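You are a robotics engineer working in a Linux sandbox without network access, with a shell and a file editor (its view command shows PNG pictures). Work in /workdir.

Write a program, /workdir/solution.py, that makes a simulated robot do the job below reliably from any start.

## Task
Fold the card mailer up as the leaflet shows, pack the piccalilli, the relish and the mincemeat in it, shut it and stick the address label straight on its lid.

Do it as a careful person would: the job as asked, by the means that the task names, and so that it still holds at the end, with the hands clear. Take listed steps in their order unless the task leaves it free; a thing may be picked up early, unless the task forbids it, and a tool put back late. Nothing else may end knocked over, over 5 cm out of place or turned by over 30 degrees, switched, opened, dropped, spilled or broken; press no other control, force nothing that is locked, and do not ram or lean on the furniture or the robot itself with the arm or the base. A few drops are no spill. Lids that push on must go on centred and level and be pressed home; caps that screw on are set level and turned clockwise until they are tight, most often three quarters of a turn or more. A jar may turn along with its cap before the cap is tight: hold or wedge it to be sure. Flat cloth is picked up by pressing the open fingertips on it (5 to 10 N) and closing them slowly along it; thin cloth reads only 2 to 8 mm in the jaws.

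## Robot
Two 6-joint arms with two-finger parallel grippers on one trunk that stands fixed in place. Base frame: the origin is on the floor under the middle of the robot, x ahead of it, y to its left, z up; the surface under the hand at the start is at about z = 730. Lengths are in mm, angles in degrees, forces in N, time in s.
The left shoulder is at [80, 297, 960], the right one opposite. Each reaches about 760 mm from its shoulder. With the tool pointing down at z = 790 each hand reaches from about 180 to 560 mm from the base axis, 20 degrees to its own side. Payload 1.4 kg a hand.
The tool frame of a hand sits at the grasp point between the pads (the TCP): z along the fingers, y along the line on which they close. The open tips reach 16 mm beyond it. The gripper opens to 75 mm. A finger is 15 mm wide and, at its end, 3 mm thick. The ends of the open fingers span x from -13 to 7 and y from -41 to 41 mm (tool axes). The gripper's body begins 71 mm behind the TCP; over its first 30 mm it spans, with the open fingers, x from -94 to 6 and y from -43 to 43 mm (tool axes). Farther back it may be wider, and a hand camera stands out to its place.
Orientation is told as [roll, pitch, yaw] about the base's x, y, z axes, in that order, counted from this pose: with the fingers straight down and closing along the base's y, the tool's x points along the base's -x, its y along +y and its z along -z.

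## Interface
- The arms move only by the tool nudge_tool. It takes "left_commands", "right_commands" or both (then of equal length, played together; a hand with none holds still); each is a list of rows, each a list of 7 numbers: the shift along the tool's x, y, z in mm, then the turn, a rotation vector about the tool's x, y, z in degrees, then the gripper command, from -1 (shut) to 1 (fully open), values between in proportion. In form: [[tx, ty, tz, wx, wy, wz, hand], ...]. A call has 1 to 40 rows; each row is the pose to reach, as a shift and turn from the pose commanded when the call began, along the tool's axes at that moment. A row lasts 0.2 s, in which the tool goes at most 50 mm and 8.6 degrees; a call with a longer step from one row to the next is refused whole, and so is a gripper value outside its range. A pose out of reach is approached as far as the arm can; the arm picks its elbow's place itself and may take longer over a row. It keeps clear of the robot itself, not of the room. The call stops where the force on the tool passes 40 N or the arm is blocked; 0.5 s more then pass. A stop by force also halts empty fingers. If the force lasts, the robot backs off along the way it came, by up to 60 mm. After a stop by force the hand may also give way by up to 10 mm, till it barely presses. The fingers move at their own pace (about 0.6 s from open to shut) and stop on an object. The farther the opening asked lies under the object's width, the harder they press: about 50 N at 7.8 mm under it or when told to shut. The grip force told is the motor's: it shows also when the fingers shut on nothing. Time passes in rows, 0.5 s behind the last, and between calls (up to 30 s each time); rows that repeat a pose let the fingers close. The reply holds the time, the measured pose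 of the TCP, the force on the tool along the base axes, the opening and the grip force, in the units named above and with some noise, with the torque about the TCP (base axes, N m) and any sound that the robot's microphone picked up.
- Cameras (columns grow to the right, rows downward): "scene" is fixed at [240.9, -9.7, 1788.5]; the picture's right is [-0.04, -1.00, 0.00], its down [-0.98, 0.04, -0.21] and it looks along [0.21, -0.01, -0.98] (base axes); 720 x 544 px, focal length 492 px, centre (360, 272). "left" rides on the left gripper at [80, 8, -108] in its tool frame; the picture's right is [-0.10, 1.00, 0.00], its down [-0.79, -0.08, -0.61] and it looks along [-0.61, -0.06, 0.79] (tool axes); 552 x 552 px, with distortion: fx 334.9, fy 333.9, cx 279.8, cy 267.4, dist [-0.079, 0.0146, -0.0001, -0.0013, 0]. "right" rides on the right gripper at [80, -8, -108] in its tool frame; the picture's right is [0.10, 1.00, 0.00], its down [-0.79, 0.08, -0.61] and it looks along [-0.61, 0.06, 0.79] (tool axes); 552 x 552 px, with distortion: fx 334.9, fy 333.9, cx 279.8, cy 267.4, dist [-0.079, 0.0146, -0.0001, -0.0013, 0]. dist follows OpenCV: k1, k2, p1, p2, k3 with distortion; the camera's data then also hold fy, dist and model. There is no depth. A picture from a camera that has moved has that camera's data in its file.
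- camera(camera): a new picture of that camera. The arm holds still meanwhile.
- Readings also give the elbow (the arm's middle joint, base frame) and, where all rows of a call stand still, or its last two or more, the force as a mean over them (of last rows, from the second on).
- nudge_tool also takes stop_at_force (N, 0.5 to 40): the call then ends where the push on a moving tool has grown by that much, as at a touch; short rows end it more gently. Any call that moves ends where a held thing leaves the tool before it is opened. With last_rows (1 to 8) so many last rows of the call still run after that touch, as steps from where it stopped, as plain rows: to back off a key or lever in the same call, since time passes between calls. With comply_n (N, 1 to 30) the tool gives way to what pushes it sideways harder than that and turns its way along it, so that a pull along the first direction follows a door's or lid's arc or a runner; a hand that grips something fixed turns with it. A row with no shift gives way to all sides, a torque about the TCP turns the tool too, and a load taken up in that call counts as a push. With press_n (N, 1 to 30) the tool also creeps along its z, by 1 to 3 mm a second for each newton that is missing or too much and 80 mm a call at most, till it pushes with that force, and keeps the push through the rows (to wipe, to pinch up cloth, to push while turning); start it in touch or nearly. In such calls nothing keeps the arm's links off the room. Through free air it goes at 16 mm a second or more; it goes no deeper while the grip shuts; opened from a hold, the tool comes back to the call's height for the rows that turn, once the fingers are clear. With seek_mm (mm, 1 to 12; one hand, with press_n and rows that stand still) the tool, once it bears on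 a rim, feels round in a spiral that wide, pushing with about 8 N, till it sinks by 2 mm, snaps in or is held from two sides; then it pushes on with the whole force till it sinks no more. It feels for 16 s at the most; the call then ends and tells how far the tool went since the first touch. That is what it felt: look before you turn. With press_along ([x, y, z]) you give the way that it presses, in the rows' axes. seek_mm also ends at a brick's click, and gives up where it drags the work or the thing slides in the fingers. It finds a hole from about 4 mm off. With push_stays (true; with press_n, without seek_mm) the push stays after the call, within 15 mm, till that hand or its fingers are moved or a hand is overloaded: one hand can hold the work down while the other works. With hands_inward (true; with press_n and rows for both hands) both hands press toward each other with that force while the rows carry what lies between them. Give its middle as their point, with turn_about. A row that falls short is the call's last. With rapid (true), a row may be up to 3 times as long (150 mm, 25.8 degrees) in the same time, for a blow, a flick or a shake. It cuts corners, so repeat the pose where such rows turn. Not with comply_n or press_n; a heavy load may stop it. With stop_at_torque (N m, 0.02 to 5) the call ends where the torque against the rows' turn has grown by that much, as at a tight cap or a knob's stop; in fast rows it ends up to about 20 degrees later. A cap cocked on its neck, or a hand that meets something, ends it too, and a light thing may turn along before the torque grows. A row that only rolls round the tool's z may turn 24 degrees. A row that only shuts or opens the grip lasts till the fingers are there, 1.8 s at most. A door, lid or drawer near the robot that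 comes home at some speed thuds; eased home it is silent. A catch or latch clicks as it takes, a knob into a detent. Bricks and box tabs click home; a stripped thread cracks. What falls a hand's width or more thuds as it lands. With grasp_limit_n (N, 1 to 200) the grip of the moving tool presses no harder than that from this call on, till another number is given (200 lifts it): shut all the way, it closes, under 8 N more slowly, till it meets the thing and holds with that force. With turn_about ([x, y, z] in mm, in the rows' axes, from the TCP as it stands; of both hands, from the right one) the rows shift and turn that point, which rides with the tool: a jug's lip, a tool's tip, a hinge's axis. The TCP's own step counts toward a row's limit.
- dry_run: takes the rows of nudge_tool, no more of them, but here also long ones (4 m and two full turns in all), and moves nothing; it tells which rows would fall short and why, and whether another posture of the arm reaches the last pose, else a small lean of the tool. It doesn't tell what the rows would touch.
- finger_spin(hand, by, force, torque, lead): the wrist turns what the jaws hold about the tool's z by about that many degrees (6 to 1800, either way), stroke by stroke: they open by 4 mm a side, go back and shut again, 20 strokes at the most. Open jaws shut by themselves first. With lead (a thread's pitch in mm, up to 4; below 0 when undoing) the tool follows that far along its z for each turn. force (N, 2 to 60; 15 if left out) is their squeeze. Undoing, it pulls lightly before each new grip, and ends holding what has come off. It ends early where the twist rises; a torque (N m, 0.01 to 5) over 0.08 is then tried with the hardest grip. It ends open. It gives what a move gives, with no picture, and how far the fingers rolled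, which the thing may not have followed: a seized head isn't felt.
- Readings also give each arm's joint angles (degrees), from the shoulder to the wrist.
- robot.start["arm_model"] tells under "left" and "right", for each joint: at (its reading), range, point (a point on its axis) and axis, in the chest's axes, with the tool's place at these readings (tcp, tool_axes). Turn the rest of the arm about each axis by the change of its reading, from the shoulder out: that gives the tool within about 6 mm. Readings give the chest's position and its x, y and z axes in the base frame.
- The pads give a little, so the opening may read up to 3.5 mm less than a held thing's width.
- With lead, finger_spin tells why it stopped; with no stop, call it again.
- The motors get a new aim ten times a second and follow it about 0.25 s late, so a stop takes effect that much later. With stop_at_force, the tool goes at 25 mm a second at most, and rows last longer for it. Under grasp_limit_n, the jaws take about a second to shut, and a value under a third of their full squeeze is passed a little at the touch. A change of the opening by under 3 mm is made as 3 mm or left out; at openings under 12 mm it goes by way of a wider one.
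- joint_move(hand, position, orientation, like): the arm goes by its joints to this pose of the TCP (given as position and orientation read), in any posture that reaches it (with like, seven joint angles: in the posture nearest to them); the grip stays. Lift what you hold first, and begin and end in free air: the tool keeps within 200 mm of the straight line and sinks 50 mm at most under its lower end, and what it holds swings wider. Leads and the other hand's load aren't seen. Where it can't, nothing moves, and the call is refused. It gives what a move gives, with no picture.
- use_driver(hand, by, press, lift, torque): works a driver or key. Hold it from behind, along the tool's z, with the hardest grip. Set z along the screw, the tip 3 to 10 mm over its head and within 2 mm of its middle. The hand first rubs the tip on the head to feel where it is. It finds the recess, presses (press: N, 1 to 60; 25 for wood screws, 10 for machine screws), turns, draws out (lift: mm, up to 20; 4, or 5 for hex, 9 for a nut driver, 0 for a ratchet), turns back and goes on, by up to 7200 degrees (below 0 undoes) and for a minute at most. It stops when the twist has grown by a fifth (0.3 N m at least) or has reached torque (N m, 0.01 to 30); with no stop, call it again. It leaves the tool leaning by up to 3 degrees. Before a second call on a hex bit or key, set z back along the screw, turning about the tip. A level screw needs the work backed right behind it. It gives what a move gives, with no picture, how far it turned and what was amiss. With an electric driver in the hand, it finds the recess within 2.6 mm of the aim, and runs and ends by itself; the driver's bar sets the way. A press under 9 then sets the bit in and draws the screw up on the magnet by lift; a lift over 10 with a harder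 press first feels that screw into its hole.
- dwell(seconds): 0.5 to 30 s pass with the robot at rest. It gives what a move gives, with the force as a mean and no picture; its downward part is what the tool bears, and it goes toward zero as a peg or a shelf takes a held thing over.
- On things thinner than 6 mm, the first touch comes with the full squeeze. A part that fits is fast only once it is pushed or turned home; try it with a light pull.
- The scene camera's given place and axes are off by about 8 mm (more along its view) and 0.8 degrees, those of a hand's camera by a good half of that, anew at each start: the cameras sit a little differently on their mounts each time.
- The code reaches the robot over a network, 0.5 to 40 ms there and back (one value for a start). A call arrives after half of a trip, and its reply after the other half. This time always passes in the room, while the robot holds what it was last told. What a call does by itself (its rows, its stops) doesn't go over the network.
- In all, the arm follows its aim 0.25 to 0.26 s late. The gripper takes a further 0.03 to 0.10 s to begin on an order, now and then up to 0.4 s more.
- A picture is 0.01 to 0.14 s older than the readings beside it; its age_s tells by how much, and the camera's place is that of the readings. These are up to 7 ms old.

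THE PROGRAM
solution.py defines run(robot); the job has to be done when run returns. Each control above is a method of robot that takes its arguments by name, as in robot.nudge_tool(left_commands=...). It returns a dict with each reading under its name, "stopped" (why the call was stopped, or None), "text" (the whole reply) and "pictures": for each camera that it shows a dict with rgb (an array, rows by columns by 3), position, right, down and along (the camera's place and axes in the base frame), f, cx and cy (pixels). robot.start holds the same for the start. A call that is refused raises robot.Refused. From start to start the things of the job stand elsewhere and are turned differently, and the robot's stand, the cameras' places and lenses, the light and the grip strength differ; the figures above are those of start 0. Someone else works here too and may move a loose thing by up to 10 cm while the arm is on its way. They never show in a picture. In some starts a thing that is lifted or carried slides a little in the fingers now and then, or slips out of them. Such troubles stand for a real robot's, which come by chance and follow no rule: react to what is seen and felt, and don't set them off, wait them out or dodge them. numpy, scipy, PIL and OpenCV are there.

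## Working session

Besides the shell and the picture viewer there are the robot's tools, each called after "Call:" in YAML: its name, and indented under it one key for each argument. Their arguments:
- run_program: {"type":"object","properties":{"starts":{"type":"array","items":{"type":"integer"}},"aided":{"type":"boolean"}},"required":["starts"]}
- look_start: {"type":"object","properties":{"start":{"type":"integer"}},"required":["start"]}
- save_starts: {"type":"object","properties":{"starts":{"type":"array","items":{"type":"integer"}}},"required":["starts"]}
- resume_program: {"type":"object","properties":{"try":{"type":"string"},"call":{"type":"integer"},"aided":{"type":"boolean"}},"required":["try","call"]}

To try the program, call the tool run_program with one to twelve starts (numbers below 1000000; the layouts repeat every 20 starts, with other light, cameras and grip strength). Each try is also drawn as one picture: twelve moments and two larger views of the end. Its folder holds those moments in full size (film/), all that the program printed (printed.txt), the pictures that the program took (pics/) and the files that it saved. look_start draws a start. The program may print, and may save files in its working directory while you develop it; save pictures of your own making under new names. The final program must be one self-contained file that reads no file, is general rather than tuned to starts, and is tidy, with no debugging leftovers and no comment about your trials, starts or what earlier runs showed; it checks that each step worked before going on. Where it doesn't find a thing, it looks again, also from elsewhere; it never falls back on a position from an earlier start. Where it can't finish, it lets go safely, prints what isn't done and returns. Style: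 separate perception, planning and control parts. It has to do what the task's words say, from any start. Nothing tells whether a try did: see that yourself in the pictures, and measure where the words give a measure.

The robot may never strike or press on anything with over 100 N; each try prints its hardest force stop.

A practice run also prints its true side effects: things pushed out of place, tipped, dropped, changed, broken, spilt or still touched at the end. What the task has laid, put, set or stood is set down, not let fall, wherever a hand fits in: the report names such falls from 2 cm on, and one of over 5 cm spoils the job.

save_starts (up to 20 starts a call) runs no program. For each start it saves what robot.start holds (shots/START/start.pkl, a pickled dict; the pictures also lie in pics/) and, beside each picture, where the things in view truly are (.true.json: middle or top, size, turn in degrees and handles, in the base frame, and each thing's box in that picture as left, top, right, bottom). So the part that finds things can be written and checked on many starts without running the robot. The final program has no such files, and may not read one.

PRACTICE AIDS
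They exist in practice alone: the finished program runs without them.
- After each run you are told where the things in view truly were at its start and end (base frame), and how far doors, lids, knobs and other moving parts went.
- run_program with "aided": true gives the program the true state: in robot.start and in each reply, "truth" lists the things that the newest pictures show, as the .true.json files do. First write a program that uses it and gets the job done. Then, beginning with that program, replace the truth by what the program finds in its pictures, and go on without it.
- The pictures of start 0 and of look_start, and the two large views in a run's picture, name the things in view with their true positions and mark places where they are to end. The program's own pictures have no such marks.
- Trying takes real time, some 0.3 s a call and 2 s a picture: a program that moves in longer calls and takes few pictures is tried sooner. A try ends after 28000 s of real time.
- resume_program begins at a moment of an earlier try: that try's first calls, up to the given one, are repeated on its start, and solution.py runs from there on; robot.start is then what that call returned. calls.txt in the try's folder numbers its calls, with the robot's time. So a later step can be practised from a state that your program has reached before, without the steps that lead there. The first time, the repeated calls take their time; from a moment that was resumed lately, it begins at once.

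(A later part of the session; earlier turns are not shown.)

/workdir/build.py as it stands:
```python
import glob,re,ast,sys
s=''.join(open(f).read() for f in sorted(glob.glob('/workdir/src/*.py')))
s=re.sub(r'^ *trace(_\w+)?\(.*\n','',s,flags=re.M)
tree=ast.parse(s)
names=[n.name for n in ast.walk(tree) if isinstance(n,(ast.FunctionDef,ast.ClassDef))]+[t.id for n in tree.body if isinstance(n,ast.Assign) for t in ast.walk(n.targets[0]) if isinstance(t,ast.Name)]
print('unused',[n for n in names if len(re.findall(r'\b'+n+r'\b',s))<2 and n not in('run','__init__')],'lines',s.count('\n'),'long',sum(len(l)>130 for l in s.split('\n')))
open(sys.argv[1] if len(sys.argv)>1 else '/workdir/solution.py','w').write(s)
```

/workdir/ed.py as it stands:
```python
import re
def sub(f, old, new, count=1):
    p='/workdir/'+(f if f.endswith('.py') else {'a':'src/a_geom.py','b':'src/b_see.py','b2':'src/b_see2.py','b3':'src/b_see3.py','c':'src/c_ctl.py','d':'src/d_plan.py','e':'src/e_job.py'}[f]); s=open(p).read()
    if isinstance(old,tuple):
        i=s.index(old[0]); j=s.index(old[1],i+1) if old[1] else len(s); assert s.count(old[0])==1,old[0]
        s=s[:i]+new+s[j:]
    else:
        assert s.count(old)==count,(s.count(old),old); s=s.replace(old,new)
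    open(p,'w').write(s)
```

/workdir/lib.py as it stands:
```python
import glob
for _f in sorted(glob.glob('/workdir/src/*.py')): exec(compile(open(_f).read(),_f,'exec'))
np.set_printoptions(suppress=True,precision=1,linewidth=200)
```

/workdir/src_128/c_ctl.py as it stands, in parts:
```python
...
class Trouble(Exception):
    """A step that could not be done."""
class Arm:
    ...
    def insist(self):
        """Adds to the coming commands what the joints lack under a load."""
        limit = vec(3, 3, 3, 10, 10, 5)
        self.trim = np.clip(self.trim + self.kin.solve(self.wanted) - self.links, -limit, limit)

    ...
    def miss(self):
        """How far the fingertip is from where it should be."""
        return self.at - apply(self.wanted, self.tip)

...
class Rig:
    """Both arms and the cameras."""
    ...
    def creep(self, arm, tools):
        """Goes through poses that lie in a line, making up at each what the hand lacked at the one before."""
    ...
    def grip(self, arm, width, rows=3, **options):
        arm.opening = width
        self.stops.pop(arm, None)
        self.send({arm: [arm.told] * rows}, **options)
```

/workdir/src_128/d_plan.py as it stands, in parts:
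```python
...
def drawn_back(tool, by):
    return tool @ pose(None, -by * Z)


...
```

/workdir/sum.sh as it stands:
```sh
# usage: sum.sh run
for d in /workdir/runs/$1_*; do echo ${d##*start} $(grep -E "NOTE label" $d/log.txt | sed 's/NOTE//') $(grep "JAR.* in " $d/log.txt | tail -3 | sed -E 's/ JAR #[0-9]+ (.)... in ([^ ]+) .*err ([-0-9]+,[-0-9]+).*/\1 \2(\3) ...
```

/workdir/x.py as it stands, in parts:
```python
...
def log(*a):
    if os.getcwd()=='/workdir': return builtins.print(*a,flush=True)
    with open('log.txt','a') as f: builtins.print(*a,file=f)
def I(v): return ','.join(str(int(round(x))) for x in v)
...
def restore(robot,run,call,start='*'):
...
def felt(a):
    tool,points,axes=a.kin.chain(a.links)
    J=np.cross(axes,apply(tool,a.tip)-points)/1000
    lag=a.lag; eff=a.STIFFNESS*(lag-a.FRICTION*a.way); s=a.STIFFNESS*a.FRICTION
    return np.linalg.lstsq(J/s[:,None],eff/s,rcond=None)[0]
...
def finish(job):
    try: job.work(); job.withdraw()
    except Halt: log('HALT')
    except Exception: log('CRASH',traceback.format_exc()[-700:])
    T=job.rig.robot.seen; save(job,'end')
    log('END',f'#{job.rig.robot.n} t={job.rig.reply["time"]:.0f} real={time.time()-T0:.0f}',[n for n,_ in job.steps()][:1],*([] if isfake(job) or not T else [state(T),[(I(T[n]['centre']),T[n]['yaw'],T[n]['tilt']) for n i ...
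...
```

Call:
run_program:
  starts: [431,436,437,429,434,420,435,438]
  aided: true

```text
start 431: the program ran to its end; ended at 1495 s after 687 calls; force stops 0; side effects: none; picture: runs/128_start431/film.png
truly, at the start (base frame, mm): card mailer middle [402.0, -32.0, 740.0], turned -91.0 degrees; piccalilli middle [368.0, 295.0, 758.0], turned 176.0 degrees; card mailer inside top [406.0, -32.0, 742.0], turned -91.0 degrees; relish middle [497.0, 307.0, 758.0], turned -91.0 degrees; mincemeat middle [634.0, 323.0, 758.0], turned -16.0 degrees; address label middle [514.0, -368.0, 814.0], turned -91.0 degrees; card mailer left inner wall middle [404.0, 145.0, 740.0], turned to -0.0 degrees (shut 90.0, open 0.0); card mailer left wall top middle [403.0, 116.0, 740.0], turned to -0.0 degrees (shut 90.0, open 0.0); card mailer left outer wall middle [403.0, 86.0, 740.0], turned to 0.0 degrees (shut 90.0, open 0.0); card mailer left front ear middle [326.0, 79.0, 740.0], turned to -0.0 degrees (shut 90.0, open 0.0); card mailer left back ear middle [479.0, 77.0, 740.0], turned to 0.0 degrees (shut 90.0, open 0.0); label feeder middle [566.0, -368.0, 776.0], turned -91.0 degrees; card mailer left lid wing middle [558.0, 65.0, 740.0], turned to 0.0 degrees (shut 90.0, open 0.0); card mailer front wall middle [324.0, -31.0, 740.0], turned to 0.0 degrees (shut 90.0, open 0.0); card mailer right inner wall middle [400.0, -208.0, 740.0], turned to -0.0 degrees (shut 90.0, open 0.0); card mailer back wall middle [480.0, -32.0, 740.0], turned to -0.0 degrees (shut 90.0, open 0.0)
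truly, at the end (base frame, mm): address label middle [382.0, 20.0, 793.0], turned -90.0 degrees; label feeder middle [566.0, -368.0, 776.0], turned -90.0 degrees; card mailer left wall top middle [384.0, 128.0, 793.0], turned to 92.1 degrees (shut 90.0, open 0.0); card mailer left outer wall middle [384.0, 132.0, 767.0], turned to 89.5 degrees (shut 90.0, open 0.0); card mailer left lid wing middle [384.0, 120.0, 772.0], turned to 91.6 degrees (shut 90.0, open 0.0)
truly, parts that move: card mailer left inner wall turns from 90 (shut) to 0 (open) degrees: -0 at the start, -0 to 108.1 on the way, 87.2 at the end; card mailer left wall top turns from 90 (shut) to 0 (open) degrees: -0 at the start, -0.4 to 99.4 on the way, 92.1 at the end; card mailer left outer wall turns from 90 (shut) to 0 (open) degrees: 0 at the start, -1.7 to 90.5 on the way, 89.5 at the end; card mailer left front ear turns from 90 (shut) to 0 (open) degrees: -0 at the start, -1.3 to 161.6 on the way, 89.4 at the end; card mailer left back ear turns from 90 (shut) to 0 (open) degrees: 0 at the start, -19.8 to 154.4 on the way, 89.4 at the end; card mailer left lid wing turns from 90 (shut) to 0 (open) degrees: 0 at the start, -0.1 to 158.8 on the way, 91.6 at the end; card mailer front wall turns from 90 (shut) to 0 (open) degrees: 0 at the start, 0 to 134.9 on the way, 89.3 at the end; card mailer right inner wall turns from 90 (shut) to 0 (open) degrees: -0 at the start, -0 to 109.7 on the way, 87.4 at the end
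Could not pack the mincemeat: the mincemeat meets something on its way down.

start 436: the program ran to its end; ended at 1478 s after 674 calls; force stops 0; side effects: none; picture: runs/128_start436/film.png
truly, at the start (base frame, mm): card mailer middle [285.0, -53.0, 740.0], turned -90.0 degrees; piccalilli middle [245.0, 297.0, 758.0], turned 142.0 degrees; card mailer inside top [289.0, -53.0, 742.0], turned -90.0 degrees; relish middle [209.0, 186.0, 758.0], turned 102.0 degrees; mincemeat middle [515.0, 282.0, 758.0], turned 1.0 degrees; address label middle [399.0, -389.0, 814.0], turned -90.0 degrees; card mailer front wall middle [208.0, -53.0, 740.0], turned to 0.0 degrees (shut 90.0, open 0.0); card mailer back wall middle [364.0, -54.0, 740.0], turned to -0.0 degrees (shut 90.0, open 0.0); parcel project board middle [352.0, -54.0, 734.0], turned -90.0 degrees; card mailer right outer wall middle [285.0, -171.0, 740.0], turned to 0.0 degrees (shut 90.0, open 0.0); card mailer right front ear middle [208.0, -163.0, 740.0], turned to -0.0 degrees (shut 90.0, open 0.0); card mailer left inner wall middle [287.0, 123.0, 740.0], turned to -0.0 degrees (shut 90.0, open 0.0); card mailer right back ear middle [361.0, -164.0, 740.0], turned to 0.0 degrees (shut 90.0, open 0.0); card mailer right wall top middle [284.0, -201.0, 740.0], turned to -0.0 degrees (shut 90.0, open 0.0); card mailer left outer wall middle [286.0, 64.0, 740.0], turned to 0.0 degrees (shut 90.0, open 0.0); card mailer left wall top middle [286.0, 94.0, 740.0], turned to -0.0 degrees (shut 90.0, open 0.0)
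truly, at the end (base frame, mm): address label middle [381.0, 15.0, 793.0], turned -92.0 degrees; label feeder middle [451.0, -390.0, 776.0], turned -90.0 degrees; card mailer left wall top middle [384.0, 125.0, 794.0], turned to 90.2 degrees (shut 90.0, open 0.0); card mailer left outer wall middle [384.0, 128.0, 767.0], turned to 89.5 degrees (shut 90.0, open 0.0); card mailer left lid wing middle [384.0, 116.0, 772.0], turned to 93.5 degrees (shut 90.0, open 0.0)
truly, parts that move: card mailer front wall turns from 90 (shut) to 0 (open) degrees: 0 at the start, -0.1 to 137.3 on the way, 89.3 at the end; card mailer back wall turns from 90 (shut) to 0 (open) degrees: -0 at the start, -0.1 to 150.6 on the way, 91.2 at the end; card mailer right outer wall turns from 90 (shut) to 0 (open) degrees: 0 at the start, 0 to 90.5 on the way, 89.5 at the end; card mailer right front ear turns from 90 (shut) to 0 (open) degrees: -0 at the start, -5.4 to 157.5 on the way, 89.4 at the end; card mailer left inner wall turns from 90 (shut) to 0 (open) degrees: -0 at the start, -0 to 108.3 on the way, 89 at the end; card mailer right back ear turns from 90 (shut) to 0 (open) degrees: 0 at the start, -35.1 to 159 on the way, 89.4 at the end; card mailer right wall top turns from 90 (shut) to 0 (open) degrees: -0 at the start, -0 to 98.8 on the way, 87.4 at the end; card mailer left outer wall turns from 90 (shut) to 0 (open) degrees: 0 at the start, -0.9 to 90.5 on the way, 89.5 at the end

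start 437: the program ran to its end; ended at 1463 s after 675 calls; force stops 0; side effects: none; picture: runs/128_start437/film.png
truly, at the start (base frame, mm): card mailer middle [386.0, 6.0, 740.0], turned -89.0 degrees; piccalilli middle [308.0, 261.0, 758.0], turned -16.0 degrees; card mailer inside top [390.0, 6.0, 742.0], turned -89.0 degrees; relish middle [486.0, 203.0, 758.0], turned 110.0 degrees; mincemeat middle [657.0, 335.0, 755.0], turned -104.0 degrees; address label middle [507.0, -327.0, 814.0], turned -89.0 degrees; card mailer right front ear middle [311.0, -105.0, 740.0], turned to -0.0 degrees (shut 90.0, open 0.0); card mailer front wall middle [308.0, 5.0, 740.0], turned to 0.0 degrees (shut 90.0, open 0.0); card mailer right outer wall middle [388.0, -111.0, 740.0], turned to 0.0 degrees (shut 90.0, open 0.0); card mailer right wall top middle [388.0, -141.0, 740.0], turned to -0.0 degrees (shut 90.0, open 0.0); card mailer right inner wall middle [389.0, -170.0, 740.0], turned to -0.0 degrees (shut 90.0, open 0.0); card mailer left front ear middle [308.0, 115.0, 740.0], turned to -0.0 degrees (shut 90.0, open 0.0); card mailer right back ear middle [464.0, -102.0, 740.0], turned to 0.0 degrees (shut 90.0, open 0.0); parcel project board middle [453.0, 7.0, 734.0], turned -89.0 degrees; card mailer back wall middle [464.0, 7.0, 740.0], turned to -0.0 degrees (shut 90.0, open 0.0); card mailer left outer wall middle [384.0, 124.0, 740.0], turned to 0.0 degrees (shut 90.0, open 0.0)
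truly, at the end (base frame, mm): address label middle [381.0, 18.0, 793.0], turned -90.0 degrees; label feeder middle [560.0, -326.0, 776.0], turned -89.0 degrees; card mailer left wall top middle [383.0, 129.0, 793.0], turned to 90.7 degrees (shut 90.0, open 0.0); card mailer left outer wall middle [383.0, 132.0, 767.0], turned to 89.5 degrees (shut 90.0, open 0.0); card mailer left inner wall middle [383.0, 125.0, 768.0], turned to 88.5 degrees (shut 90.0, open 0.0); card mailer left lid wing middle [384.0, 119.0, 772.0], turned to 93.3 degrees (shut 90.0, open 0.0)
truly, parts that move: card mailer right front ear turns from 90 (shut) to 0 (open) degrees: -0 at the start, -2.7 to 159.7 on the way, 89.4 at the end; card mailer front wall turns from 90 (shut) to 0 (open) degrees: 0 at the start, 0 to 135.8 on the way, 89.3 at the end; card mailer right outer wall turns from 90 (shut) to 0 (open) degrees: 0 at the start, 0 to 90.5 on the way, 89.5 at the end; card mailer right wall top turns from 90 (shut) to 0 (open) degrees: -0 at the start, -0 to 95.2 on the way, 83.2 at the end; card mailer right inner wall turns from 90 (shut) to 0 (open) degrees: -0 at the start, -0 to 109.5 on the way, 95.9 at the end; card mailer left front ear turns from 90 (shut) to 0 (open) degrees: -0 at the start, -2.7 to 158.3 on the way, 89.4 at the end; card mailer right back ear turns from 90 (shut) to 0 (open) degrees: 0 at the start, -30.5 to 164.7 on the way, 89.4 at the end; card mailer back wall turns from 90 (shut) to 0 (open) degrees: -0 at the start, -0 to 149.5 on the way, 91.2 at the end
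Could not move the relish aside: the relish is no longer where it was.

start 429: the program ran to its end; ended at 1523 s after 675 calls; force stops 0; side effects: none; picture: runs/128_start429/film.png
truly, at the start (base frame, mm): card mailer middle [339.0, -49.0, 740.0], turned -90.0 degrees; piccalilli middle [281.0, 294.0, 758.0], turned -174.0 degrees; card mailer inside top [343.0, -49.0, 742.0], turned -90.0 degrees; relish middle [242.0, 190.0, 758.0], turned -71.0 degrees; mincemeat middle [562.0, 323.0, 758.0], turned -87.0 degrees; address label middle [456.0, -383.0, 814.0], turned -90.0 degrees; card mailer right outer wall middle [339.0, -166.0, 740.0], turned to 0.0 degrees (shut 90.0, open 0.0); card mailer right front ear middle [262.0, -159.0, 740.0], turned to -0.0 degrees (shut 90.0, open 0.0); card mailer front wall middle [261.0, -49.0, 740.0], turned to 0.0 degrees (shut 90.0, open 0.0); card mailer right wall top middle [339.0, -196.0, 740.0], turned to -0.0 degrees (shut 90.0, open 0.0); card mailer right back ear middle [416.0, -158.0, 740.0], turned to 0.0 degrees (shut 90.0, open 0.0); card mailer right inner wall middle [339.0, -225.0, 740.0], turned to -0.0 degrees (shut 90.0, open 0.0); card mailer back wall middle [417.0, -48.0, 740.0], turned to -0.0 degrees (shut 90.0, open 0.0); parcel project board middle [406.0, -48.0, 734.0], turned -90.0 degrees; card mailer left front ear middle [262.0, 61.0, 740.0], turned to -0.0 degrees (shut 90.0, open 0.0); card mailer left outer wall middle [338.0, 69.0, 740.0], turned to 0.0 degrees (shut 90.0, open 0.0)
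truly, at the end (base frame, mm): address label middle [382.0, 18.0, 793.0], turned -91.0 degrees; label feeder middle [508.0, -383.0, 776.0], turned -90.0 degrees; card mailer left wall top middle [384.0, 129.0, 794.0], turned to 90.4 degrees (shut 90.0, open 0.0); card mailer left outer wall middle [384.0, 133.0, 767.0], turned to 89.5 degrees (shut 90.0, open 0.0); card mailer left lid wing middle [385.0, 120.0, 772.0], turned to 93.2 degrees (shut 90.0, open 0.0)
truly, parts that move: card mailer right outer wall turns from 90 (shut) to 0 (open) degrees: 0 at the start, 0 to 90.5 on the way, 89.5 at the end; card mailer right front ear turns from 90 (shut) to 0 (open) degrees: -0 at the start, -3.5 to 160.2 on the way, 89.4 at the end; card mailer front wall turns from 90 (shut) to 0 (open) degrees: 0 at the start, 0 to 136.3 on the way, 89.3 at the end; card mailer right wall top turns from 90 (shut) to 0 (open) degrees: -0 at the start, -0 to 99.1 on the way, 86.2 at the end; card mailer right back ear turns from 90 (shut) to 0 (open) degrees: 0 at the start, -36.2 to 158.5 on the way, 89.4 at the end; card mailer right inner wall turns from 90 (shut) to 0 (open) degrees: -0 at the start, -0 to 108 on the way, 93 at the end; card mailer back wall turns from 90 (shut) to 0 (open) degrees: -0 at the start, -0 to 150.9 on the way, 91.2 at the end; card mailer left front ear turns from 90 (shut) to 0 (open) degrees: -0 at the start, -3.5 to 160.5 on the way, 89.5 at the end
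Could not pack the relish: the relish is no longer where it was.

start 434: the program ran to its end; ended at 1558 s after 718 calls; force stops 0; side effects: none; picture: runs/128_start434/film.png
truly, at the start (base frame, mm): card mailer middle [351.0, -105.0, 740.0], turned -89.0 degrees; piccalilli middle [290.0, 232.0, 758.0], turned 161.0 degrees; card mailer inside top [355.0, -105.0, 742.0], turned -89.0 degrees; relish middle [438.0, 340.0, 755.0], turned -14.0 degrees; mincemeat middle [599.0, 225.0, 758.0], turned -38.0 degrees; address label middle [472.0, -438.0, 814.0], turned -89.0 degrees; card mailer right outer wall middle [353.0, -222.0, 740.0], turned to 0.0 degrees (shut 90.0, open 0.0); card mailer left inner wall middle [349.0, 72.0, 740.0], turned to -0.0 degrees (shut 90.0, open 0.0); card mailer right wall top middle [354.0, -252.0, 740.0], turned to -0.0 degrees (shut 90.0, open 0.0); card mailer left wall top middle [349.0, 43.0, 740.0], turned to -0.0 degrees (shut 90.0, open 0.0); card mailer right front ear middle [276.0, -216.0, 740.0], turned to -0.0 degrees (shut 90.0, open 0.0); card mailer right back ear middle [430.0, -213.0, 740.0], turned to 0.0 degrees (shut 90.0, open 0.0); card mailer front wall middle [274.0, -106.0, 740.0], turned to 0.0 degrees (shut 90.0, open 0.0); card mailer back wall middle [430.0, -103.0, 740.0], turned to -0.0 degrees (shut 90.0, open 0.0); card mailer right inner wall middle [354.0, -281.0, 740.0], turned to -0.0 degrees (shut 90.0, open 0.0); card mailer left outer wall middle [350.0, 13.0, 740.0], turned to 0.0 degrees (shut 90.0, open 0.0)
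truly, at the end (base frame, mm): address label middle [383.0, 20.0, 793.0], turned -90.0 degrees; label feeder middle [525.0, -437.0, 776.0], turned -88.0 degrees; card mailer left wall top middle [385.0, 129.0, 794.0], turned to 90.4 degrees (shut 90.0, open 0.0); card mailer left outer wall middle [385.0, 132.0, 767.0], turned to 89.5 degrees (shut 90.0, open 0.0); card mailer left lid wing middle [385.0, 119.0, 772.0], turned to 93.7 degrees (shut 90.0, open 0.0)
truly, parts that move: card mailer right outer wall turns from 90 (shut) to 0 (open) degrees: 0 at the start, 0 to 90.5 on the way, 89.5 at the end; card mailer left inner wall turns from 90 (shut) to 0 (open) degrees: -0 at the start, -0 to 108.1 on the way, 88.8 at the end; card mailer right wall top turns from 90 (shut) to 0 (open) degrees: -0 at the start, -0 to 97.8 on the way, 85 at the end; card mailer left wall top turns from 90 (shut) to 0 (open) degrees: -0 at the start, -0.2 to 99.3 on the way, 90.4 at the end; card mailer right front ear turns from 90 (shut) to 0 (open) degrees: -0 at the start, -3.1 to 153.6 on the way, 89.4 at the end; card mailer right back ear turns from 90 (shut) to 0 (open) degrees: 0 at the start, -31.9 to 152.3 on the way, 89.4 at the end; card mailer front wall turns from 90 (shut) to 0 (open) degrees: 0 at the start, 0 to 136.1 on the way, 89.3 at the end; card mailer back wall turns from 90 (shut) to 0 (open) degrees: -0 at the start, -0 to 149.9 on the way, 91.2 at the end
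Could not pack the mincemeat: the mincemeat is not in the hand.

start 420: the program ran to its end; ended at 1467 s after 675 calls; force stops 0; side effects: none; picture: runs/128_start420/film.png
truly, at the start (base frame, mm): card mailer middle [388.0, 18.0, 740.0], turned -90.0 degrees; piccalilli middle [343.0, 281.0, 758.0], turned -60.0 degrees; card mailer inside top [392.0, 18.0, 742.0], turned -90.0 degrees; relish middle [478.0, 359.0, 758.0], turned -90.0 degrees; address label middle [506.0, -316.0, 814.0], turned -90.0 degrees; label feeder middle [558.0, -316.0, 776.0], turned -90.0 degrees; card mailer right inner wall middle [389.0, -158.0, 740.0], turned to -0.0 degrees (shut 90.0, open 0.0); card mailer right wall top middle [389.0, -129.0, 740.0], turned to -0.0 degrees (shut 90.0, open 0.0); card mailer right front ear middle [312.0, -92.0, 740.0], turned to -0.0 degrees (shut 90.0, open 0.0); card mailer right outer wall middle [389.0, -99.0, 740.0], turned to 0.0 degrees (shut 90.0, open 0.0); card mailer right back ear middle [466.0, -91.0, 740.0], turned to 0.0 degrees (shut 90.0, open 0.0)
truly, at the end (base frame, mm): address label middle [384.0, 12.0, 793.0], turned -90.0 degrees; label feeder middle [559.0, -316.0, 776.0], turned -89.0 degrees; card mailer left wall top middle [386.0, 126.0, 794.0], turned to 90.3 degrees (shut 90.0, open 0.0); card mailer left outer wall middle [386.0, 130.0, 767.0], turned to 89.5 degrees (shut 90.0, open 0.0); card mailer left inner wall middle [386.0, 123.0, 768.0], turned to 88.9 degrees (shut 90.0, open 0.0); card mailer left lid wing middle [386.0, 116.0, 772.0], turned to 95.2 degrees (shut 90.0, open 0.0)
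truly, parts that move: card mailer right inner wall turns from 90 (shut) to 0 (open) degrees: -0 at the start, -0 to 109.6 on the way, 97.2 at the end; card mailer right wall top turns from 90 (shut) to 0 (open) degrees: -0 at the start, -0 to 98.3 on the way, 81.9 at the end; card mailer right front ear turns from 90 (shut) to 0 (open) degrees: -0 at the start, -1 to 152.3 on the way, 89.4 at the end; card mailer right outer wall turns from 90 (shut) to 0 (open) degrees: 0 at the start, 0 to 90.5 on the way, 89.5 at the end; card mailer right back ear turns from 90 (shut) to 0 (open) degrees: 0 at the start, -35 to 157 on the way, 89.5 at the end; card mailer left inner wall turns from 90 (shut) to 0 (open) degrees: -0 at the start, -0 to 110.8 on the way, 88.9 at the end; card mailer left wall top turns from 90 (shut) to 0 (open) degrees: -0 at the start, -0.4 to 99.2 on the way, 90.3 at the end; card mailer left front ear turns from 90 (shut) to 0 (open) degrees: -0 at the start, -1 to 163.2 on the way, 89.4 at the end

start 435: the program ran to its end; ended at 1506 s after 707 calls; force stops 0; side effects: none; picture: runs/128_start435/film.png
truly, at the start (base frame, mm): card mailer middle [401.0, 23.0, 740.0], turned -91.0 degrees; piccalilli middle [306.0, 264.0, 758.0], turned 97.0 degrees; card mailer inside top [405.0, 22.0, 742.0], turned -91.0 degrees; relish middle [339.0, 346.0, 758.0], turned 78.0 degrees; mincemeat middle [582.0, 310.0, 758.0], turned -76.0 degrees; address label middle [513.0, -314.0, 814.0], turned -91.0 degrees; card mailer right front ear middle [323.0, -86.0, 740.0], turned to -0.0 degrees (shut 90.0, open 0.0); card mailer left inner wall middle [404.0, 199.0, 740.0], turned to -0.0 degrees (shut 90.0, open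 0.0); card mailer front wall middle [323.0, 24.0, 740.0], turned to 0.0 degrees (shut 90.0, open 0.0); card mailer left front ear middle [326.0, 133.0, 740.0], turned to -0.0 degrees (shut 90.0, open 0.0); card mailer left wall top middle [403.0, 170.0, 740.0], turned to -0.0 degrees (shut 90.0, open 0.0); card mailer left outer wall middle [403.0, 140.0, 740.0], turned to 0.0 degrees (shut 90.0, open 0.0); card mailer right outer wall middle [400.0, -95.0, 740.0], turned to 0.0 degrees (shut 90.0, open 0.0); card mailer right wall top middle [399.0, -125.0, 740.0], turned to -0.0 degrees (shut 90.0, open 0.0); card mailer right inner wall middle [399.0, -154.0, 740.0], turned to -0.0 degrees (shut 90.0, open 0.0); card mailer left back ear middle [479.0, 131.0, 740.0], turned to 0.0 degrees (shut 90.0, open 0.0)
truly, at the end (base frame, mm): address label middle [389.0, 19.0, 793.0], turned -89.0 degrees; label feeder middle [564.0, -315.0, 776.0], turned -90.0 degrees; card mailer left wall top middle [385.0, 129.0, 794.0], turned to 90.2 degrees (shut 90.0, open 0.0); card mailer left outer wall middle [385.0, 132.0, 767.0], turned to 89.5 degrees (shut 90.0, open 0.0); card mailer left inner wall middle [385.0, 125.0, 768.0], turned to 89.1 degrees (shut 90.0, open 0.0); card mailer left lid wing middle [386.0, 119.0, 772.0], turned to 93.6 degrees (shut 90.0, open 0.0)
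truly, parts that move: card mailer right front ear turns from 90 (shut) to 0 (open) degrees: -0 at the start, -0.6 to 159.8 on the way, 89.4 at the end; card mailer left inner wall turns from 90 (shut) to 0 (open) degrees: -0 at the start, -0 to 103 on the way, 89.1 at the end; card mailer front wall turns from 90 (shut) to 0 (open) degrees: 0 at the start, 0 to 134.5 on the way, 89.3 at the end; card mailer left front ear turns from 90 (shut) to 0 (open) degrees: -0 at the start, -0.6 to 159.9 on the way, 89.4 at the end; card mailer left wall top turns from 90 (shut) to 0 (open) degrees: -0 at the start, -0.3 to 99.4 on the way, 90.2 at the end; card mailer left outer wall turns from 90 (shut) to 0 (open) degrees: 0 at the start, -2.3 to 90.5 on the way, 89.5 at the end; card mailer right outer wall turns from 90 (shut) to 0 (open) degrees: 0 at the start, 0 to 90.5 on the way, 89.5 at the end; card mailer right wall top turns from 90 (shut) to 0 (open) degrees: -0 at the start, -0 to 99.3 on the way, 85.5 at the end
Could not pack the mincemeat: the mincemeat is not in the hand.
Could not pack the mincemeat: the mincemeat is not in the hand.

start 438: the program ran to its end; ended at 1491 s after 677 calls; force stops 0; side effects: none; picture: runs/128_start438/film.png
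truly, at the start (base frame, mm): card mailer middle [342.0, -103.0, 740.0], turned -91.0 degrees; piccalilli middle [247.0, 82.0, 758.0], turned -139.0 degrees; card mailer inside top [346.0, -103.0, 742.0], turned -91.0 degrees; relish middle [355.0, 170.0, 758.0], turned 42.0 degrees; mincemeat middle [577.0, 227.0, 758.0], turned 164.0 degrees; address label middle [454.0, -439.0, 814.0], turned -91.0 degrees; card mailer left inner wall middle [344.0, 74.0, 740.0], turned to -0.0 degrees (shut 90.0, open 0.0); card mailer right outer wall middle [341.0, -220.0, 740.0], turned to 0.0 degrees (shut 90.0, open 0.0); card mailer left wall top middle [344.0, 45.0, 740.0], turned to -0.0 degrees (shut 90.0, open 0.0); card mailer right back ear middle [417.0, -213.0, 740.0], turned to 0.0 degrees (shut 90.0, open 0.0); card mailer right wall top middle [340.0, -250.0, 740.0], turned to -0.0 degrees (shut 90.0, open 0.0); card mailer left outer wall middle [343.0, 15.0, 740.0], turned to 0.0 degrees (shut 90.0, open 0.0); card mailer back wall middle [420.0, -104.0, 740.0], turned to -0.0 degrees (shut 90.0, open 0.0); card mailer right front ear middle [264.0, -212.0, 740.0], turned to -0.0 degrees (shut 90.0, open 0.0); parcel project board middle [409.0, -104.0, 734.0], turned -91.0 degrees; card mailer left front ear middle [266.0, 8.0, 740.0], turned to -0.0 degrees (shut 90.0, open 0.0)
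truly, at the end (base frame, mm): address label middle [387.0, 18.0, 793.0], turned -93.0 degrees; label feeder middle [507.0, -440.0, 776.0], turned -89.0 degrees; card mailer left wall top middle [384.0, 128.0, 793.0], turned to 90.8 degrees (shut 90.0, open 0.0); card mailer left outer wall middle [384.0, 131.0, 767.0], turned to 89.5 degrees (shut 90.0, open 0.0); card mailer left lid wing middle [385.0, 119.0, 772.0], turned to 90.4 degrees (shut 90.0, open 0.0)
truly, parts that move: card mailer left inner wall turns from 90 (shut) to 0 (open) degrees: -0 at the start, -0 to 108.4 on the way, 88.4 at the end; card mailer right outer wall turns from 90 (shut) to 0 (open) degrees: 0 at the start, 0 to 90.5 on the way, 89.5 at the end; card mailer left wall top turns from 90 (shut) to 0 (open) degrees: -0 at the start, -0.3 to 99.2 on the way, 90.8 at the end; card mailer right back ear turns from 90 (shut) to 0 (open) degrees: 0 at the start, -38.1 to 157.2 on the way, 89.4 at the end; card mailer right wall top turns from 90 (shut) to 0 (open) degrees: -0 at the start, -0 to 99.2 on the way, 87.9 at the end; card mailer left outer wall turns from 90 (shut) to 0 (open) degrees: 0 at the start, -1.7 to 90.5 on the way, 89.5 at the end; card mailer back wall turns from 90 (shut) to 0 (open) degrees: -0 at the start, -0 to 151.6 on the way, 91.2 at the end; card mailer right front ear turns from 90 (shut) to 0 (open) degrees: -0 at the start, -3.9 to 162.4 on the way, 89.4 at the end
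```

```bash
cd /workdir; sh sum.sh 128; grep -H -E "PRINT|CRASH" runs/128_*/log.txt | cut -c10-150
```

```text
420 label [ -2.2 -27.8 53.6 -0. -0.9 -0.4] m -2,38(-1,-4) r -5,-46(-1,-1) p 17,-4(0,1) llw=95 rlw=93 2 fold the left ears; 2 fold the right ears; 2 pack the mincemeat; [] 0 0 0 3
429 label [ -1.6 -20.3 54.3 0. -0. -0.1] m -2,37(0,-5) r -1,-46(1,-2) p 22,-2(2,-1) llw=93 rlw=93 2 fold the left ears; 2 fold the right ears; 2 pack the relish; [] 0 0 0 3
431 label [ 0.5 -20.8 53.1 0. -0.8 1.6] m -5,35(0,-6) r -4,-45(0,-4) p 16,-3(1,-2) llw=92 rlw=94 2 fold the left ears; 2 fold the right ears; 2 pack the mincemeat; [] 0 0 0 3
434 label [ 0. -18.5 53.2 0. -0. 0.9] m 1,44(0,-3) r -1,-46(0,-2) p 14,-4(1,-2) llw=94 rlw=94 2 fold the left ears; 2 fold the right ears; 3 pack the mincemeat; 2 pack the relish; [] 0 0 0 3
435 label [ 5.2 -22.6 53.1 0. -0.6 2.3] m 0,39(0,2) r -6,-48(-1,0) p 15,-8(-1,0) llw=94 rlw=93 2 fold the left ears; 2 fold the right ears; 3 pack the mincemeat; [] 0 0 0 3
436 label [ 0.4 -23.1 53.1 -0. -0. -0.7] m -3,41(1,1) r -4,-45(0,-2) p 21,-7(1,0) llw=94 rlw=94 2 fold the left ears; 2 fold the right ears; [] 0 0 0 3
437 label [ 2. -22.7 53.1 -0. -0. 2.1] m -3,42(-1,-4) r -2,-48(1,-3) p 21,-11(1,-1) llw=93 rlw=92 2 fold the left ears; 2 fold the right ears; 2 pack the mincemeat; [] 0 0 0 3
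438 label [ 5.2 -20.8 53.6 -0. -1.4 -1.5] m -4,39(-1,-4) r -4,-45(-1,-1) p 17,-4(-1,0) llw=90 rlw=94 2 fold the left ears; 2 fold the right ears; [] 0 0 0 3
start429/log.txt:PRINT Could not pack the relish: the relish is no longer where it was.
start431/log.txt:PRINT Could not pack the mincemeat: the mincemeat meets something on its way down.
start434/log.txt:PRINT Could not pack the mincemeat: the mincemeat is not in the hand.
start435/log.txt:PRINT Could not pack the mincemeat: the mincemeat is not in the hand.
start435/log.txt:PRINT Could not pack the mincemeat: the mincemeat is not in the hand.
start437/log.txt:PRINT Could not move the relish aside: the relish is no longer where it was.
```

```bash
cd /workdir && for s in 431 435 434; do echo == $s; sed -n '/STEP pack the relish/,/STEP fold the left wing/p' runs/128_start$s/log.txt | grep -v "^ SEE" | cut -c1-130 | tail -n +5; done; for s in 420 437; do echo == $s; sed -n '/STEP pack the mince/,/STEP fold the left wing/p' runs/128_start$s/log.txt | grep -E "JAR|set " | cut -c1-100 | tail -n +3; done
```

```text
== 431
  gripped t=985 l 129,306,23 m 0,-1,-2 F 0,1,0 w41 
  set t=1006 l -2,-42,26 m 0,4,1 F 0,-1,-2 w41 rfe=89
 JAR #445 reli in -3,-44  fit 2 err 0,-2,0 
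 JAR #445 picc in 16,-3  fit 2 err 0,-2,0 
STEP pack the mincemeat #449 t=1022 real=1361 cpu=73
 JAR #451 minc 634,322,739  fit 0 err -2,-1,0 
   plan l 14 |0/25/0 -90/25/-90
 JAR #456 minc 633,322,738  fit 2 err -3,-1,-1 
  gripped t=1040 l 263,325,26 m 1,0,2 F 1,0,-2 w41 
PRINT Could not pack the mincemeat: the mincemeat meets something on its way down.
  set t=1068 l 255,327,27 m -8,2,3 F 2,0,-5 w41 
STEP pack the mincemeat #478 t=1077 real=1418 cpu=76
 JAR #481 reli in -2,-42  fit 0 err 2,-2,0 
 JAR #483 picc in 18,-2  fit 2 err 3,-2,0 
 JAR #485 minc 624,322,739  fit 0 err -1,-2,0 
   plan l 8 |0/20/0 -90/20/-90
 JAR #490 minc 624,323,739  fit 0 err -2,-1,0 
  gripped t=1108 l 255,325,26 m 2,-1,2 F 0,1,-2 w41 
  set t=1130 l -4,38,30 m -2,1,1 F 0,0,-3 w41 
 JAR #510 minc in -5,35  fit 2 err 0,-6,0 
 JAR #510 reli in -4,-45  fit 2 err 0,-4,0 
 JAR #510 picc in 16,-3  fit 2 err 1,-2,0 
STEP fold the left wing #514 t=1144 real=1483 cpu=79
== 435
  gripped t=1003 l -35,349,22 m 0,0,-2 F 0,0,1 w42 
  set t=1024 l -3,-47,26 m -1,0,0 F 0,0,-3 w42 
 JAR #458 reli in -3,-46  fit 1 err 0,0,0 
 JAR #458 picc in 17,-1  fit 1 err 0,0,0 
STEP pack the mincemeat #462 t=1038 real=1367 cpu=75
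 JAR #464 minc 582,310,739  fit 0 err -2,2,0 
   plan l 1 |80/10/80 -90/10/-90
 JAR #469 minc 583,304,739  fit 1 err -1,-4,0 
  gripped t=1058 l 207,303,68 m 1,-1,5 F 0,0,-1 w0 rwt=86
PRINT Could not pack the mincemeat: the mincemeat is not in the hand.
 JAR #480 minc 578,297,739  fit 13 err -6,-10,0 
STEP pack the mincemeat #480 t=1068 real=1395 cpu=78
 JAR #482 minc 583,309,739  fit 0 err -1,1,0 
 JAR #486 minc 582,309,739  fit 0 err -2,1,0 
   plan l 1 |80/10/80 -90/10/-90
 JAR #491 minc 582,306,738  fit 4 err -1,-2,-1 
  gripped t=1094 l 204,305,62 m -1,-1,-2 F -1,0,2 w0 
PRINT Could not pack the mincemeat: the mincemeat is not in the hand.
STEP pack the mincemeat #503 t=1106 real=1426 cpu=80
 JAR #505 minc 582,308,739  fit 0 err -2,1,0 
 JAR #509 minc 582,309,739  fit 0 err -2,1,0 
   plan l 1 |80/10/80 -90/10/-90
 JAR #514 minc 583,305,738  fit 8 err -1,-3,-1 
  gripped t=1128 l 206,311,17 m -1,0,-7 F -1,0,1 w42 
  set t=1150 l 0,41,20 m 2,1,0 F 0,-1,-6 w42 
 JAR #534 minc in 0,39  fit 4 err 0,2,0 
 JAR #534 reli in -6,-48  fit 1 err -1,0,0 
 JAR #534 picc in 15,-8  fit 1 err -1,0,0 
STEP fold the left wing #537 t=1156 real=1485 cpu=83
== 434
 JAR #431 reli 438,342,736  fit 2 err -3,2,0 tilt 18
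  gripped t=1014 l 61,343,19 m 0,0,-2 F 0,0,0 w48 
  set t=1021 l 113,269,28 m -3,2,6 F 1,-1,-5 w42 
 JAR #441 reli 489,268,739  fit 1 err -2,0,0 
STEP pack the relish #441 t=1024 real=1332 cpu=72
 JAR #443 reli 488,269,739  fit 0 err -3,0,0 
   plan l 4 |0/5/0 -91/5/-91
 JAR #448 reli 489,268,739  fit 0 err -2,0,0 
  gripped t=1046 l 112,270,20 m 0,0,-4 F 0,0,0 w41 
  set t=1066 l 0,-42,23 m 2,4,0 F 0,-1,-2 w41 
 JAR #467 reli in -3,-45  fit 1 err -2,-1,0 
 JAR #467 picc in 15,-1  fit 4 err -2,0,0 
STEP pack the mincemeat #471 t=1080 real=1390 cpu=75
 JAR #473 minc 600,225,739  fit 0 err -1,0,0 
   plan l 20 |-10/15/-10 -91/15/-91
   plan l 2 |-10/20/-10 0/20/0
 JAR #478 minc 599,226,738  fit 1 err -3,1,-1 
  gripped t=1098 l 208,233,55 m -2,1,-7 F 0,0,0 w0 rin=94
PRINT Could not pack the mincemeat: the mincemeat is not in the hand.
STEP pack the mincemeat #488 t=1108 real=1414 cpu=78
 JAR #490 minc 600,226,739  fit 0 err -2,1,0 
 JAR #494 minc 599,226,739  fit 2 err -4,2,0 
   plan l 18 |-10/15/-10 -91/15/-91
   plan l 2 |-10/20/-10 0/20/0
 JAR #499 minc 599,226,738  fit 1 err -3,1,-1 
  gripped t=1132 l 228,229,26 m 5,-1,1 F 0,0,-2 w41 
  set t=1138 l 133,271,26 m -7,2,0 F 1,0,-4 w41 
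 JAR #509 minc 504,268,739  fit 0 err -3,0,0 
STEP pack the mincemeat #509 t=1142 real=1448 cpu=79
 JAR #511 minc 503,267,739  fit 0 err -4,-1,0 
 JAR #515 minc 503,268,740  fit 1 err -3,0,1 
   plan l 3 |0/5/0 -91/5/-91
 JAR #520 minc 504,268,739  fit 0 err -2,0,0 
  gripped t=1167 l 127,271,21 m 0,0,-3 F 0,0,0 w41 
  set t=1187 l 1,46,25 m 3,7,1 F 0,-1,-7 w41 
 JAR #540 minc in 1,44  fit 5 err 0,-3,0 
 JAR #540 reli in -1,-46  fit 2 err 0,-2,0 
 JAR #540 picc in 14,-4  fit 3 err 1,-2,0 
STEP fold the left wing #544 t=1200 real=1511 cpu=83
== 420
  set t=1063 l 142,334,32 m -6,-3,6 F 4,0,-9 w41 
 JAR #468 minc 499,337,738  fit 1 err 0,-1,-1 
 JAR #470 minc 498,337,739  fit 0 err -1,0,0 
 JAR #474 minc 498,337,739  fit 0 err -1,-1,0 
  set t=1101 l -1,40,33 m 1,1,8 F 1,-1,-12 w41 
 JAR #495 minc in -2,38  fit 5 err -1,-4,0 
 JAR #495 reli in -5,-46  fit 2 err -1,-1,0 
 JAR #495 picc in 17,-4  fit 5 err 0,1,0 
== 437
  set t=1073 l 138,336,32 m -7,-2,7 F 5,0,-10 w41 
 JAR #478 minc 500,329,738  fit 1 err -1,-1,-1 
 JAR #480 minc 499,329,739  fit 0 err -2,-1,0 
 JAR #483 minc 500,329,739  fit 0 err -1,-1,0 
  set t=1108 l -2,36,42 m 0,2,11 F 1,-2,-13 w41 
 JAR #503 minc in -3,42  fit 4 err -1,-4,0 
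 JAR #503 reli in -2,-48  fit 2 err 1,-3,0 
 JAR #503 picc in 21,-11  fit 2 err 1,-1,0 
```

```bash
cd /workdir && cat > t2.py <<'EOF'
from ed import sub
sub('c',('    def creep(self','    def grip('),'''    def creep(self, arm, tools):
        """Goes through poses that lie in a line, making up at each what the hand lacked at the one before; ends where
        something keeps the hand from sinking."""
        for tool in tools:
            self.move(arm, tool, step=10, rest=1)
            if abs(arm.miss[2]) > 9:
                arm.insist()
                self.move(arm, tool)
            if arm.miss[2] > 9:
                return False
            arm.insist()
        return True

''')
sub('e','''        rig.creep(arm, [drawn_back(pick, 40), drawn_back(pick, 18), pick])
''','''        if not rig.creep(arm, [drawn_back(pick, 40), drawn_back(pick, 18), pick]):
            raise Trouble(f"the hand does not get down to the {name}")
''')
EOF
python t2.py; cat > solution.py <<'EOF'
import sys; sys.path.insert(0,'/workdir')
from x import *
_move=Rig.move
def move(s,a,*p,**k):
    r=_move(s,a,*p,**k); log('     mv',I(a.at),'m',I(a.miss),'F',I(felt(a)),a.way.round(1),a.trim.round(1)); return r
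Rig.move=move
def run(robot):
    HALT.update({'fold the left wing',('*',4)})
    finish(restore(robot,128,462,'435'))
EOF
```

```text
(no output)
```

Call:
resume_program:
  try: "128_start435"
  call: 462
  aided: true

```text
start 435: the program ran to its end; ended at 1084 s after 31 calls; force stops 0; side effects: none; picture: runs/129_start435/film.png
truly, at the start (base frame, mm): card mailer middle [401.0, 23.0, 740.0], turned -91.0 degrees; piccalilli middle [306.0, 264.0, 758.0], turned 97.0 degrees; card mailer inside top [405.0, 22.0, 742.0], turned -91.0 degrees; relish middle [339.0, 346.0, 758.0], turned 78.0 degrees; mincemeat middle [582.0, 310.0, 758.0], turned -76.0 degrees; address label middle [513.0, -314.0, 814.0], turned -91.0 degrees; card mailer right front ear middle [323.0, -86.0, 740.0], turned to -0.0 degrees (shut 90.0, open 0.0); card mailer left inner wall middle [404.0, 199.0, 740.0], turned to -0.0 degrees (shut 90.0, open 0.0); card mailer front wall middle [323.0, 24.0, 740.0], turned to 0.0 degrees (shut 90.0, open 0.0); card mailer left front ear middle [326.0, 133.0, 740.0], turned to -0.0 degrees (shut 90.0, open 0.0); card mailer left wall top middle [403.0, 170.0, 740.0], turned to -0.0 degrees (shut 90.0, open 0.0); card mailer left outer wall middle [403.0, 140.0, 740.0], turned to 0.0 degrees (shut 90.0, open 0.0); card mailer right outer wall middle [400.0, -95.0, 740.0], turned to 0.0 degrees (shut 90.0, open 0.0); card mailer right wall top middle [399.0, -125.0, 740.0], turned to -0.0 degrees (shut 90.0, open 0.0); card mailer right inner wall middle [399.0, -154.0, 740.0], turned to -0.0 degrees (shut 90.0, open 0.0); card mailer left back ear middle [479.0, 131.0, 740.0], turned to 0.0 degrees (shut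 90.0, open 0.0)
truly, at the end (base frame, mm): card mailer middle [375.0, -4.0, 740.0], turned -90.0 degrees; piccalilli middle [390.0, -5.0, 761.0], turned 95.0 degrees; card mailer inside top [379.0, -4.0, 742.0], turned -90.0 degrees; relish middle [370.0, -48.0, 761.0], turned -12.0 degrees; mincemeat middle [373.0, 40.0, 761.0], turned 114.0 degrees; address label middle [513.0, -314.0, 814.0], turned -91.0 degrees; card mailer right lid wing middle [449.0, -103.0, 839.0], turned to 0.8 degrees (shut 90.0, open 0.0); card mailer left lid wing middle [450.0, 95.0, 839.0], turned to -1.2 degrees (shut 90.0, open 0.0); card mailer tuck flap middle [484.0, -4.0, 902.0], turned to -10.3 degrees (shut 90.0, open 0.0); card mailer right wall top middle [375.0, -92.0, 794.0], turned to 85.5 degrees (shut 90.0, open 0.0); card mailer left wall top middle [376.0, 84.0, 794.0], turned to 90.2 degrees (shut 90.0, open 0.0); card mailer lid middle [449.0, -4.0, 838.0], turned to -25.1 degrees (shut 90.0, open 0.0); card mailer right inner wall middle [375.0, -88.0, 768.0], turned to 93.7 degrees (shut 90.0, open 0.0); card mailer right outer wall middle [375.0, -95.0, 767.0], turned to 89.5 degrees (shut 90.0, open 0.0); card mailer left outer wall middle [376.0, 87.0, 767.0], turned to 89.5 degrees (shut 90.0, open 0.0); card mailer left inner wall middle [376.0, 80.0, 768.0], turned to 89.0 degrees (shut 90.0, open 0.0)
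truly, parts that move: card mailer right front ear turns from 90 (shut) to 0 (open) degrees: -0 at the start, -0.6 to 159.8 on the way, 89.4 at the end; card mailer left inner wall turns from 90 (shut) to 0 (open) degrees: -0 at the start, -0 to 103 on the way, 89 at the end; card mailer front wall turns from 90 (shut) to 0 (open) degrees: 0 at the start, 0 to 134.5 on the way, 89.4 at the end; card mailer left front ear turns from 90 (shut) to 0 (open) degrees: -0 at the start, -0.6 to 159.9 on the way, 89.4 at the end; card mailer left wall top turns from 90 (shut) to 0 (open) degrees: -0 at the start, -0.3 to 99.4 on the way, 90.2 at the end; card mailer left outer wall turns from 90 (shut) to 0 (open) degrees: 0 at the start, -2.3 to 90.5 on the way, 89.5 at the end; card mailer right outer wall turns from 90 (shut) to 0 (open) degrees: 0 at the start, 0 to 90.5 on the way, 89.5 at the end; card mailer right wall top turns from 90 (shut) to 0 (open) degrees: -0 at the start, -0 to 99.3 on the way, 85.5 at the end
```

```bash
cd /workdir; cat $(ls -d runs/* | tail -1)/log.txt | cut -c1-130
```

```text
STEP pack the mincemeat #462 t=1038 real=1213 cpu=1
 JAR #464 minc 582,310,739  fit 0 err -2,2,0 
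   plan l 1 |80/10/80 -90/10/-90
 JAR #468 minc 583,305,739  fit 1 err -1,-2,0 
     mv 579,302,796 m -3,2,-9 F 0,0,2 [ 0.   0.6  1.  -1.   1.  -0. ] [ 0.   0.4 -0.4  0.4  0.   0.2]
     mv 579,301,796 m -2,2,-9 F 0,0,4 [ 0.   0.6  1.  -1.   1.  -0. ] [ 0.2 -0.8 -0.1  0.1 -0.1 -0.4]
     mv 580,300,779 m -3,-3,-5 F 0,0,5 [-1.   1.   1.  -1.   0.8 -1. ] [ 0.4 -1.8 -0.3  0.4 -0.2 -0.6]
     mv 588,306,779 m 5,-1,13 F 0,0,2 [-1.   1.   1.  -1.   0.7 -1. ] [ 0.1 -2.1 -0.6  0.4 -0.3 -0.3]
     mv 581,307,765 m -2,0,-1 F 0,0,2 [-1.   1.   1.  -1.   0.7 -1. ] [-0.1 -1.7  1.4 -0.9 -0.4  0.2]
  gripped t=1056 l 205,312,19 m -3,0,-5 F 0,0,3 w42 M375,-4,740 y-90 t0 bw=89 fw=89 lid=-25 rbe=89 rfe=89 rin=94 row=90 rwt=86 tf=
     mv 580,307,782 m -3,0,-2 F 0,0,2 [-1.  -1.  -1.   1.   0.7 -1. ] [-0.  -0.5 -0.2  0.1 -0.3  0.3]
     mv 371,36,856 m -2,0,2 F 0,0,-1 [-1.  1. -1.  1. -1. -1.] [0. 0. 0. 0. 0. 0.]
     mv 372,36,842 m 0,0,2 F 0,0,0 [-1.  1.  1. -1. -1. -1.] [-0.2 -0.3  0.2 -0.2  0.   0. ]
     mv 373,36,825 m 1,0,1 F 0,0,0 [-1.  1.  1. -1. -1. -1.] [-0.1  0.2 -0.4  0.4  0.3  0. ]
     mv 372,38,809 m 0,2,0 F 0,0,0 [-1.  1.  1. -1. -1. -1.] [ 0.1 -0.2  0.5 -0.5  0.6  0. ]
     mv 374,36,791 m 2,0,-2 F 0,0,1 [-1.  1.  1. -1. -1. -1.] [ 0.4  0.3 -0.4  0.1  0.9  0.4]
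     mv 374,36,777 m 1,0,0 F 0,0,1 [-1.  1.  1. -1. -1. -1.] [ 0.6 -0.1 -0.1  0.3  1.1  0.6]
     mv 374,37,773 m 2,2,3 F 0,0,0 [ 0.   1.   1.  -1.  -0.9  0. ] [ 0.9 -0.4  0.6 -0.4  1.3  0.9]
  set t=1078 l 0,45,26 m 2,5,3 F 0,-1,-5 w42 lbe=89 lfe=89 lin=89 low=90 lwt=90
 JAR #490 minc in 0,45  fit 2 err 1,2,0 
 JAR #490 reli in -4,-44  fit 1 err 0,1,0 
 JAR #490 picc in 15,-1  fit 0 err -1,0,0 
 SEE #493 M375,-4,740 y-90 t0 lin=89 low=90 lwt=90 lid=-25 rin=94 row=90 rwt=86 tf=-10 | err -1,0,0 rwt~90
STEP fold the left wing #493 t=1084 real=1275 cpu=4
HALT
END #493 t=1084 real=1275 ['fold the left wing'] M375,-4,740 y-90 t0 bw=89 fw=89 lbe=89 lfe=89 lin=89 low=90 lwt=90 lid=-25 rbe=89
```

```bash
cd /workdir && cat > t2.py <<'EOF'
from ed import sub
sub('c','''            if abs(arm.miss[2]) > 9:
                arm.insist()
                self.move(arm, tool)
            if arm.miss[2] > 9:
                return False
''','''            if arm.miss[2] > 9:
                arm.insist()
                self.move(arm, tool)
                if arm.miss[2] > 9:
                    return False
''')
EOF
python t2.py; python build.py; cp solution.py v/solution_130.py; cp -r src src_130
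```

```text
unused [] lines 3021 long 0
```

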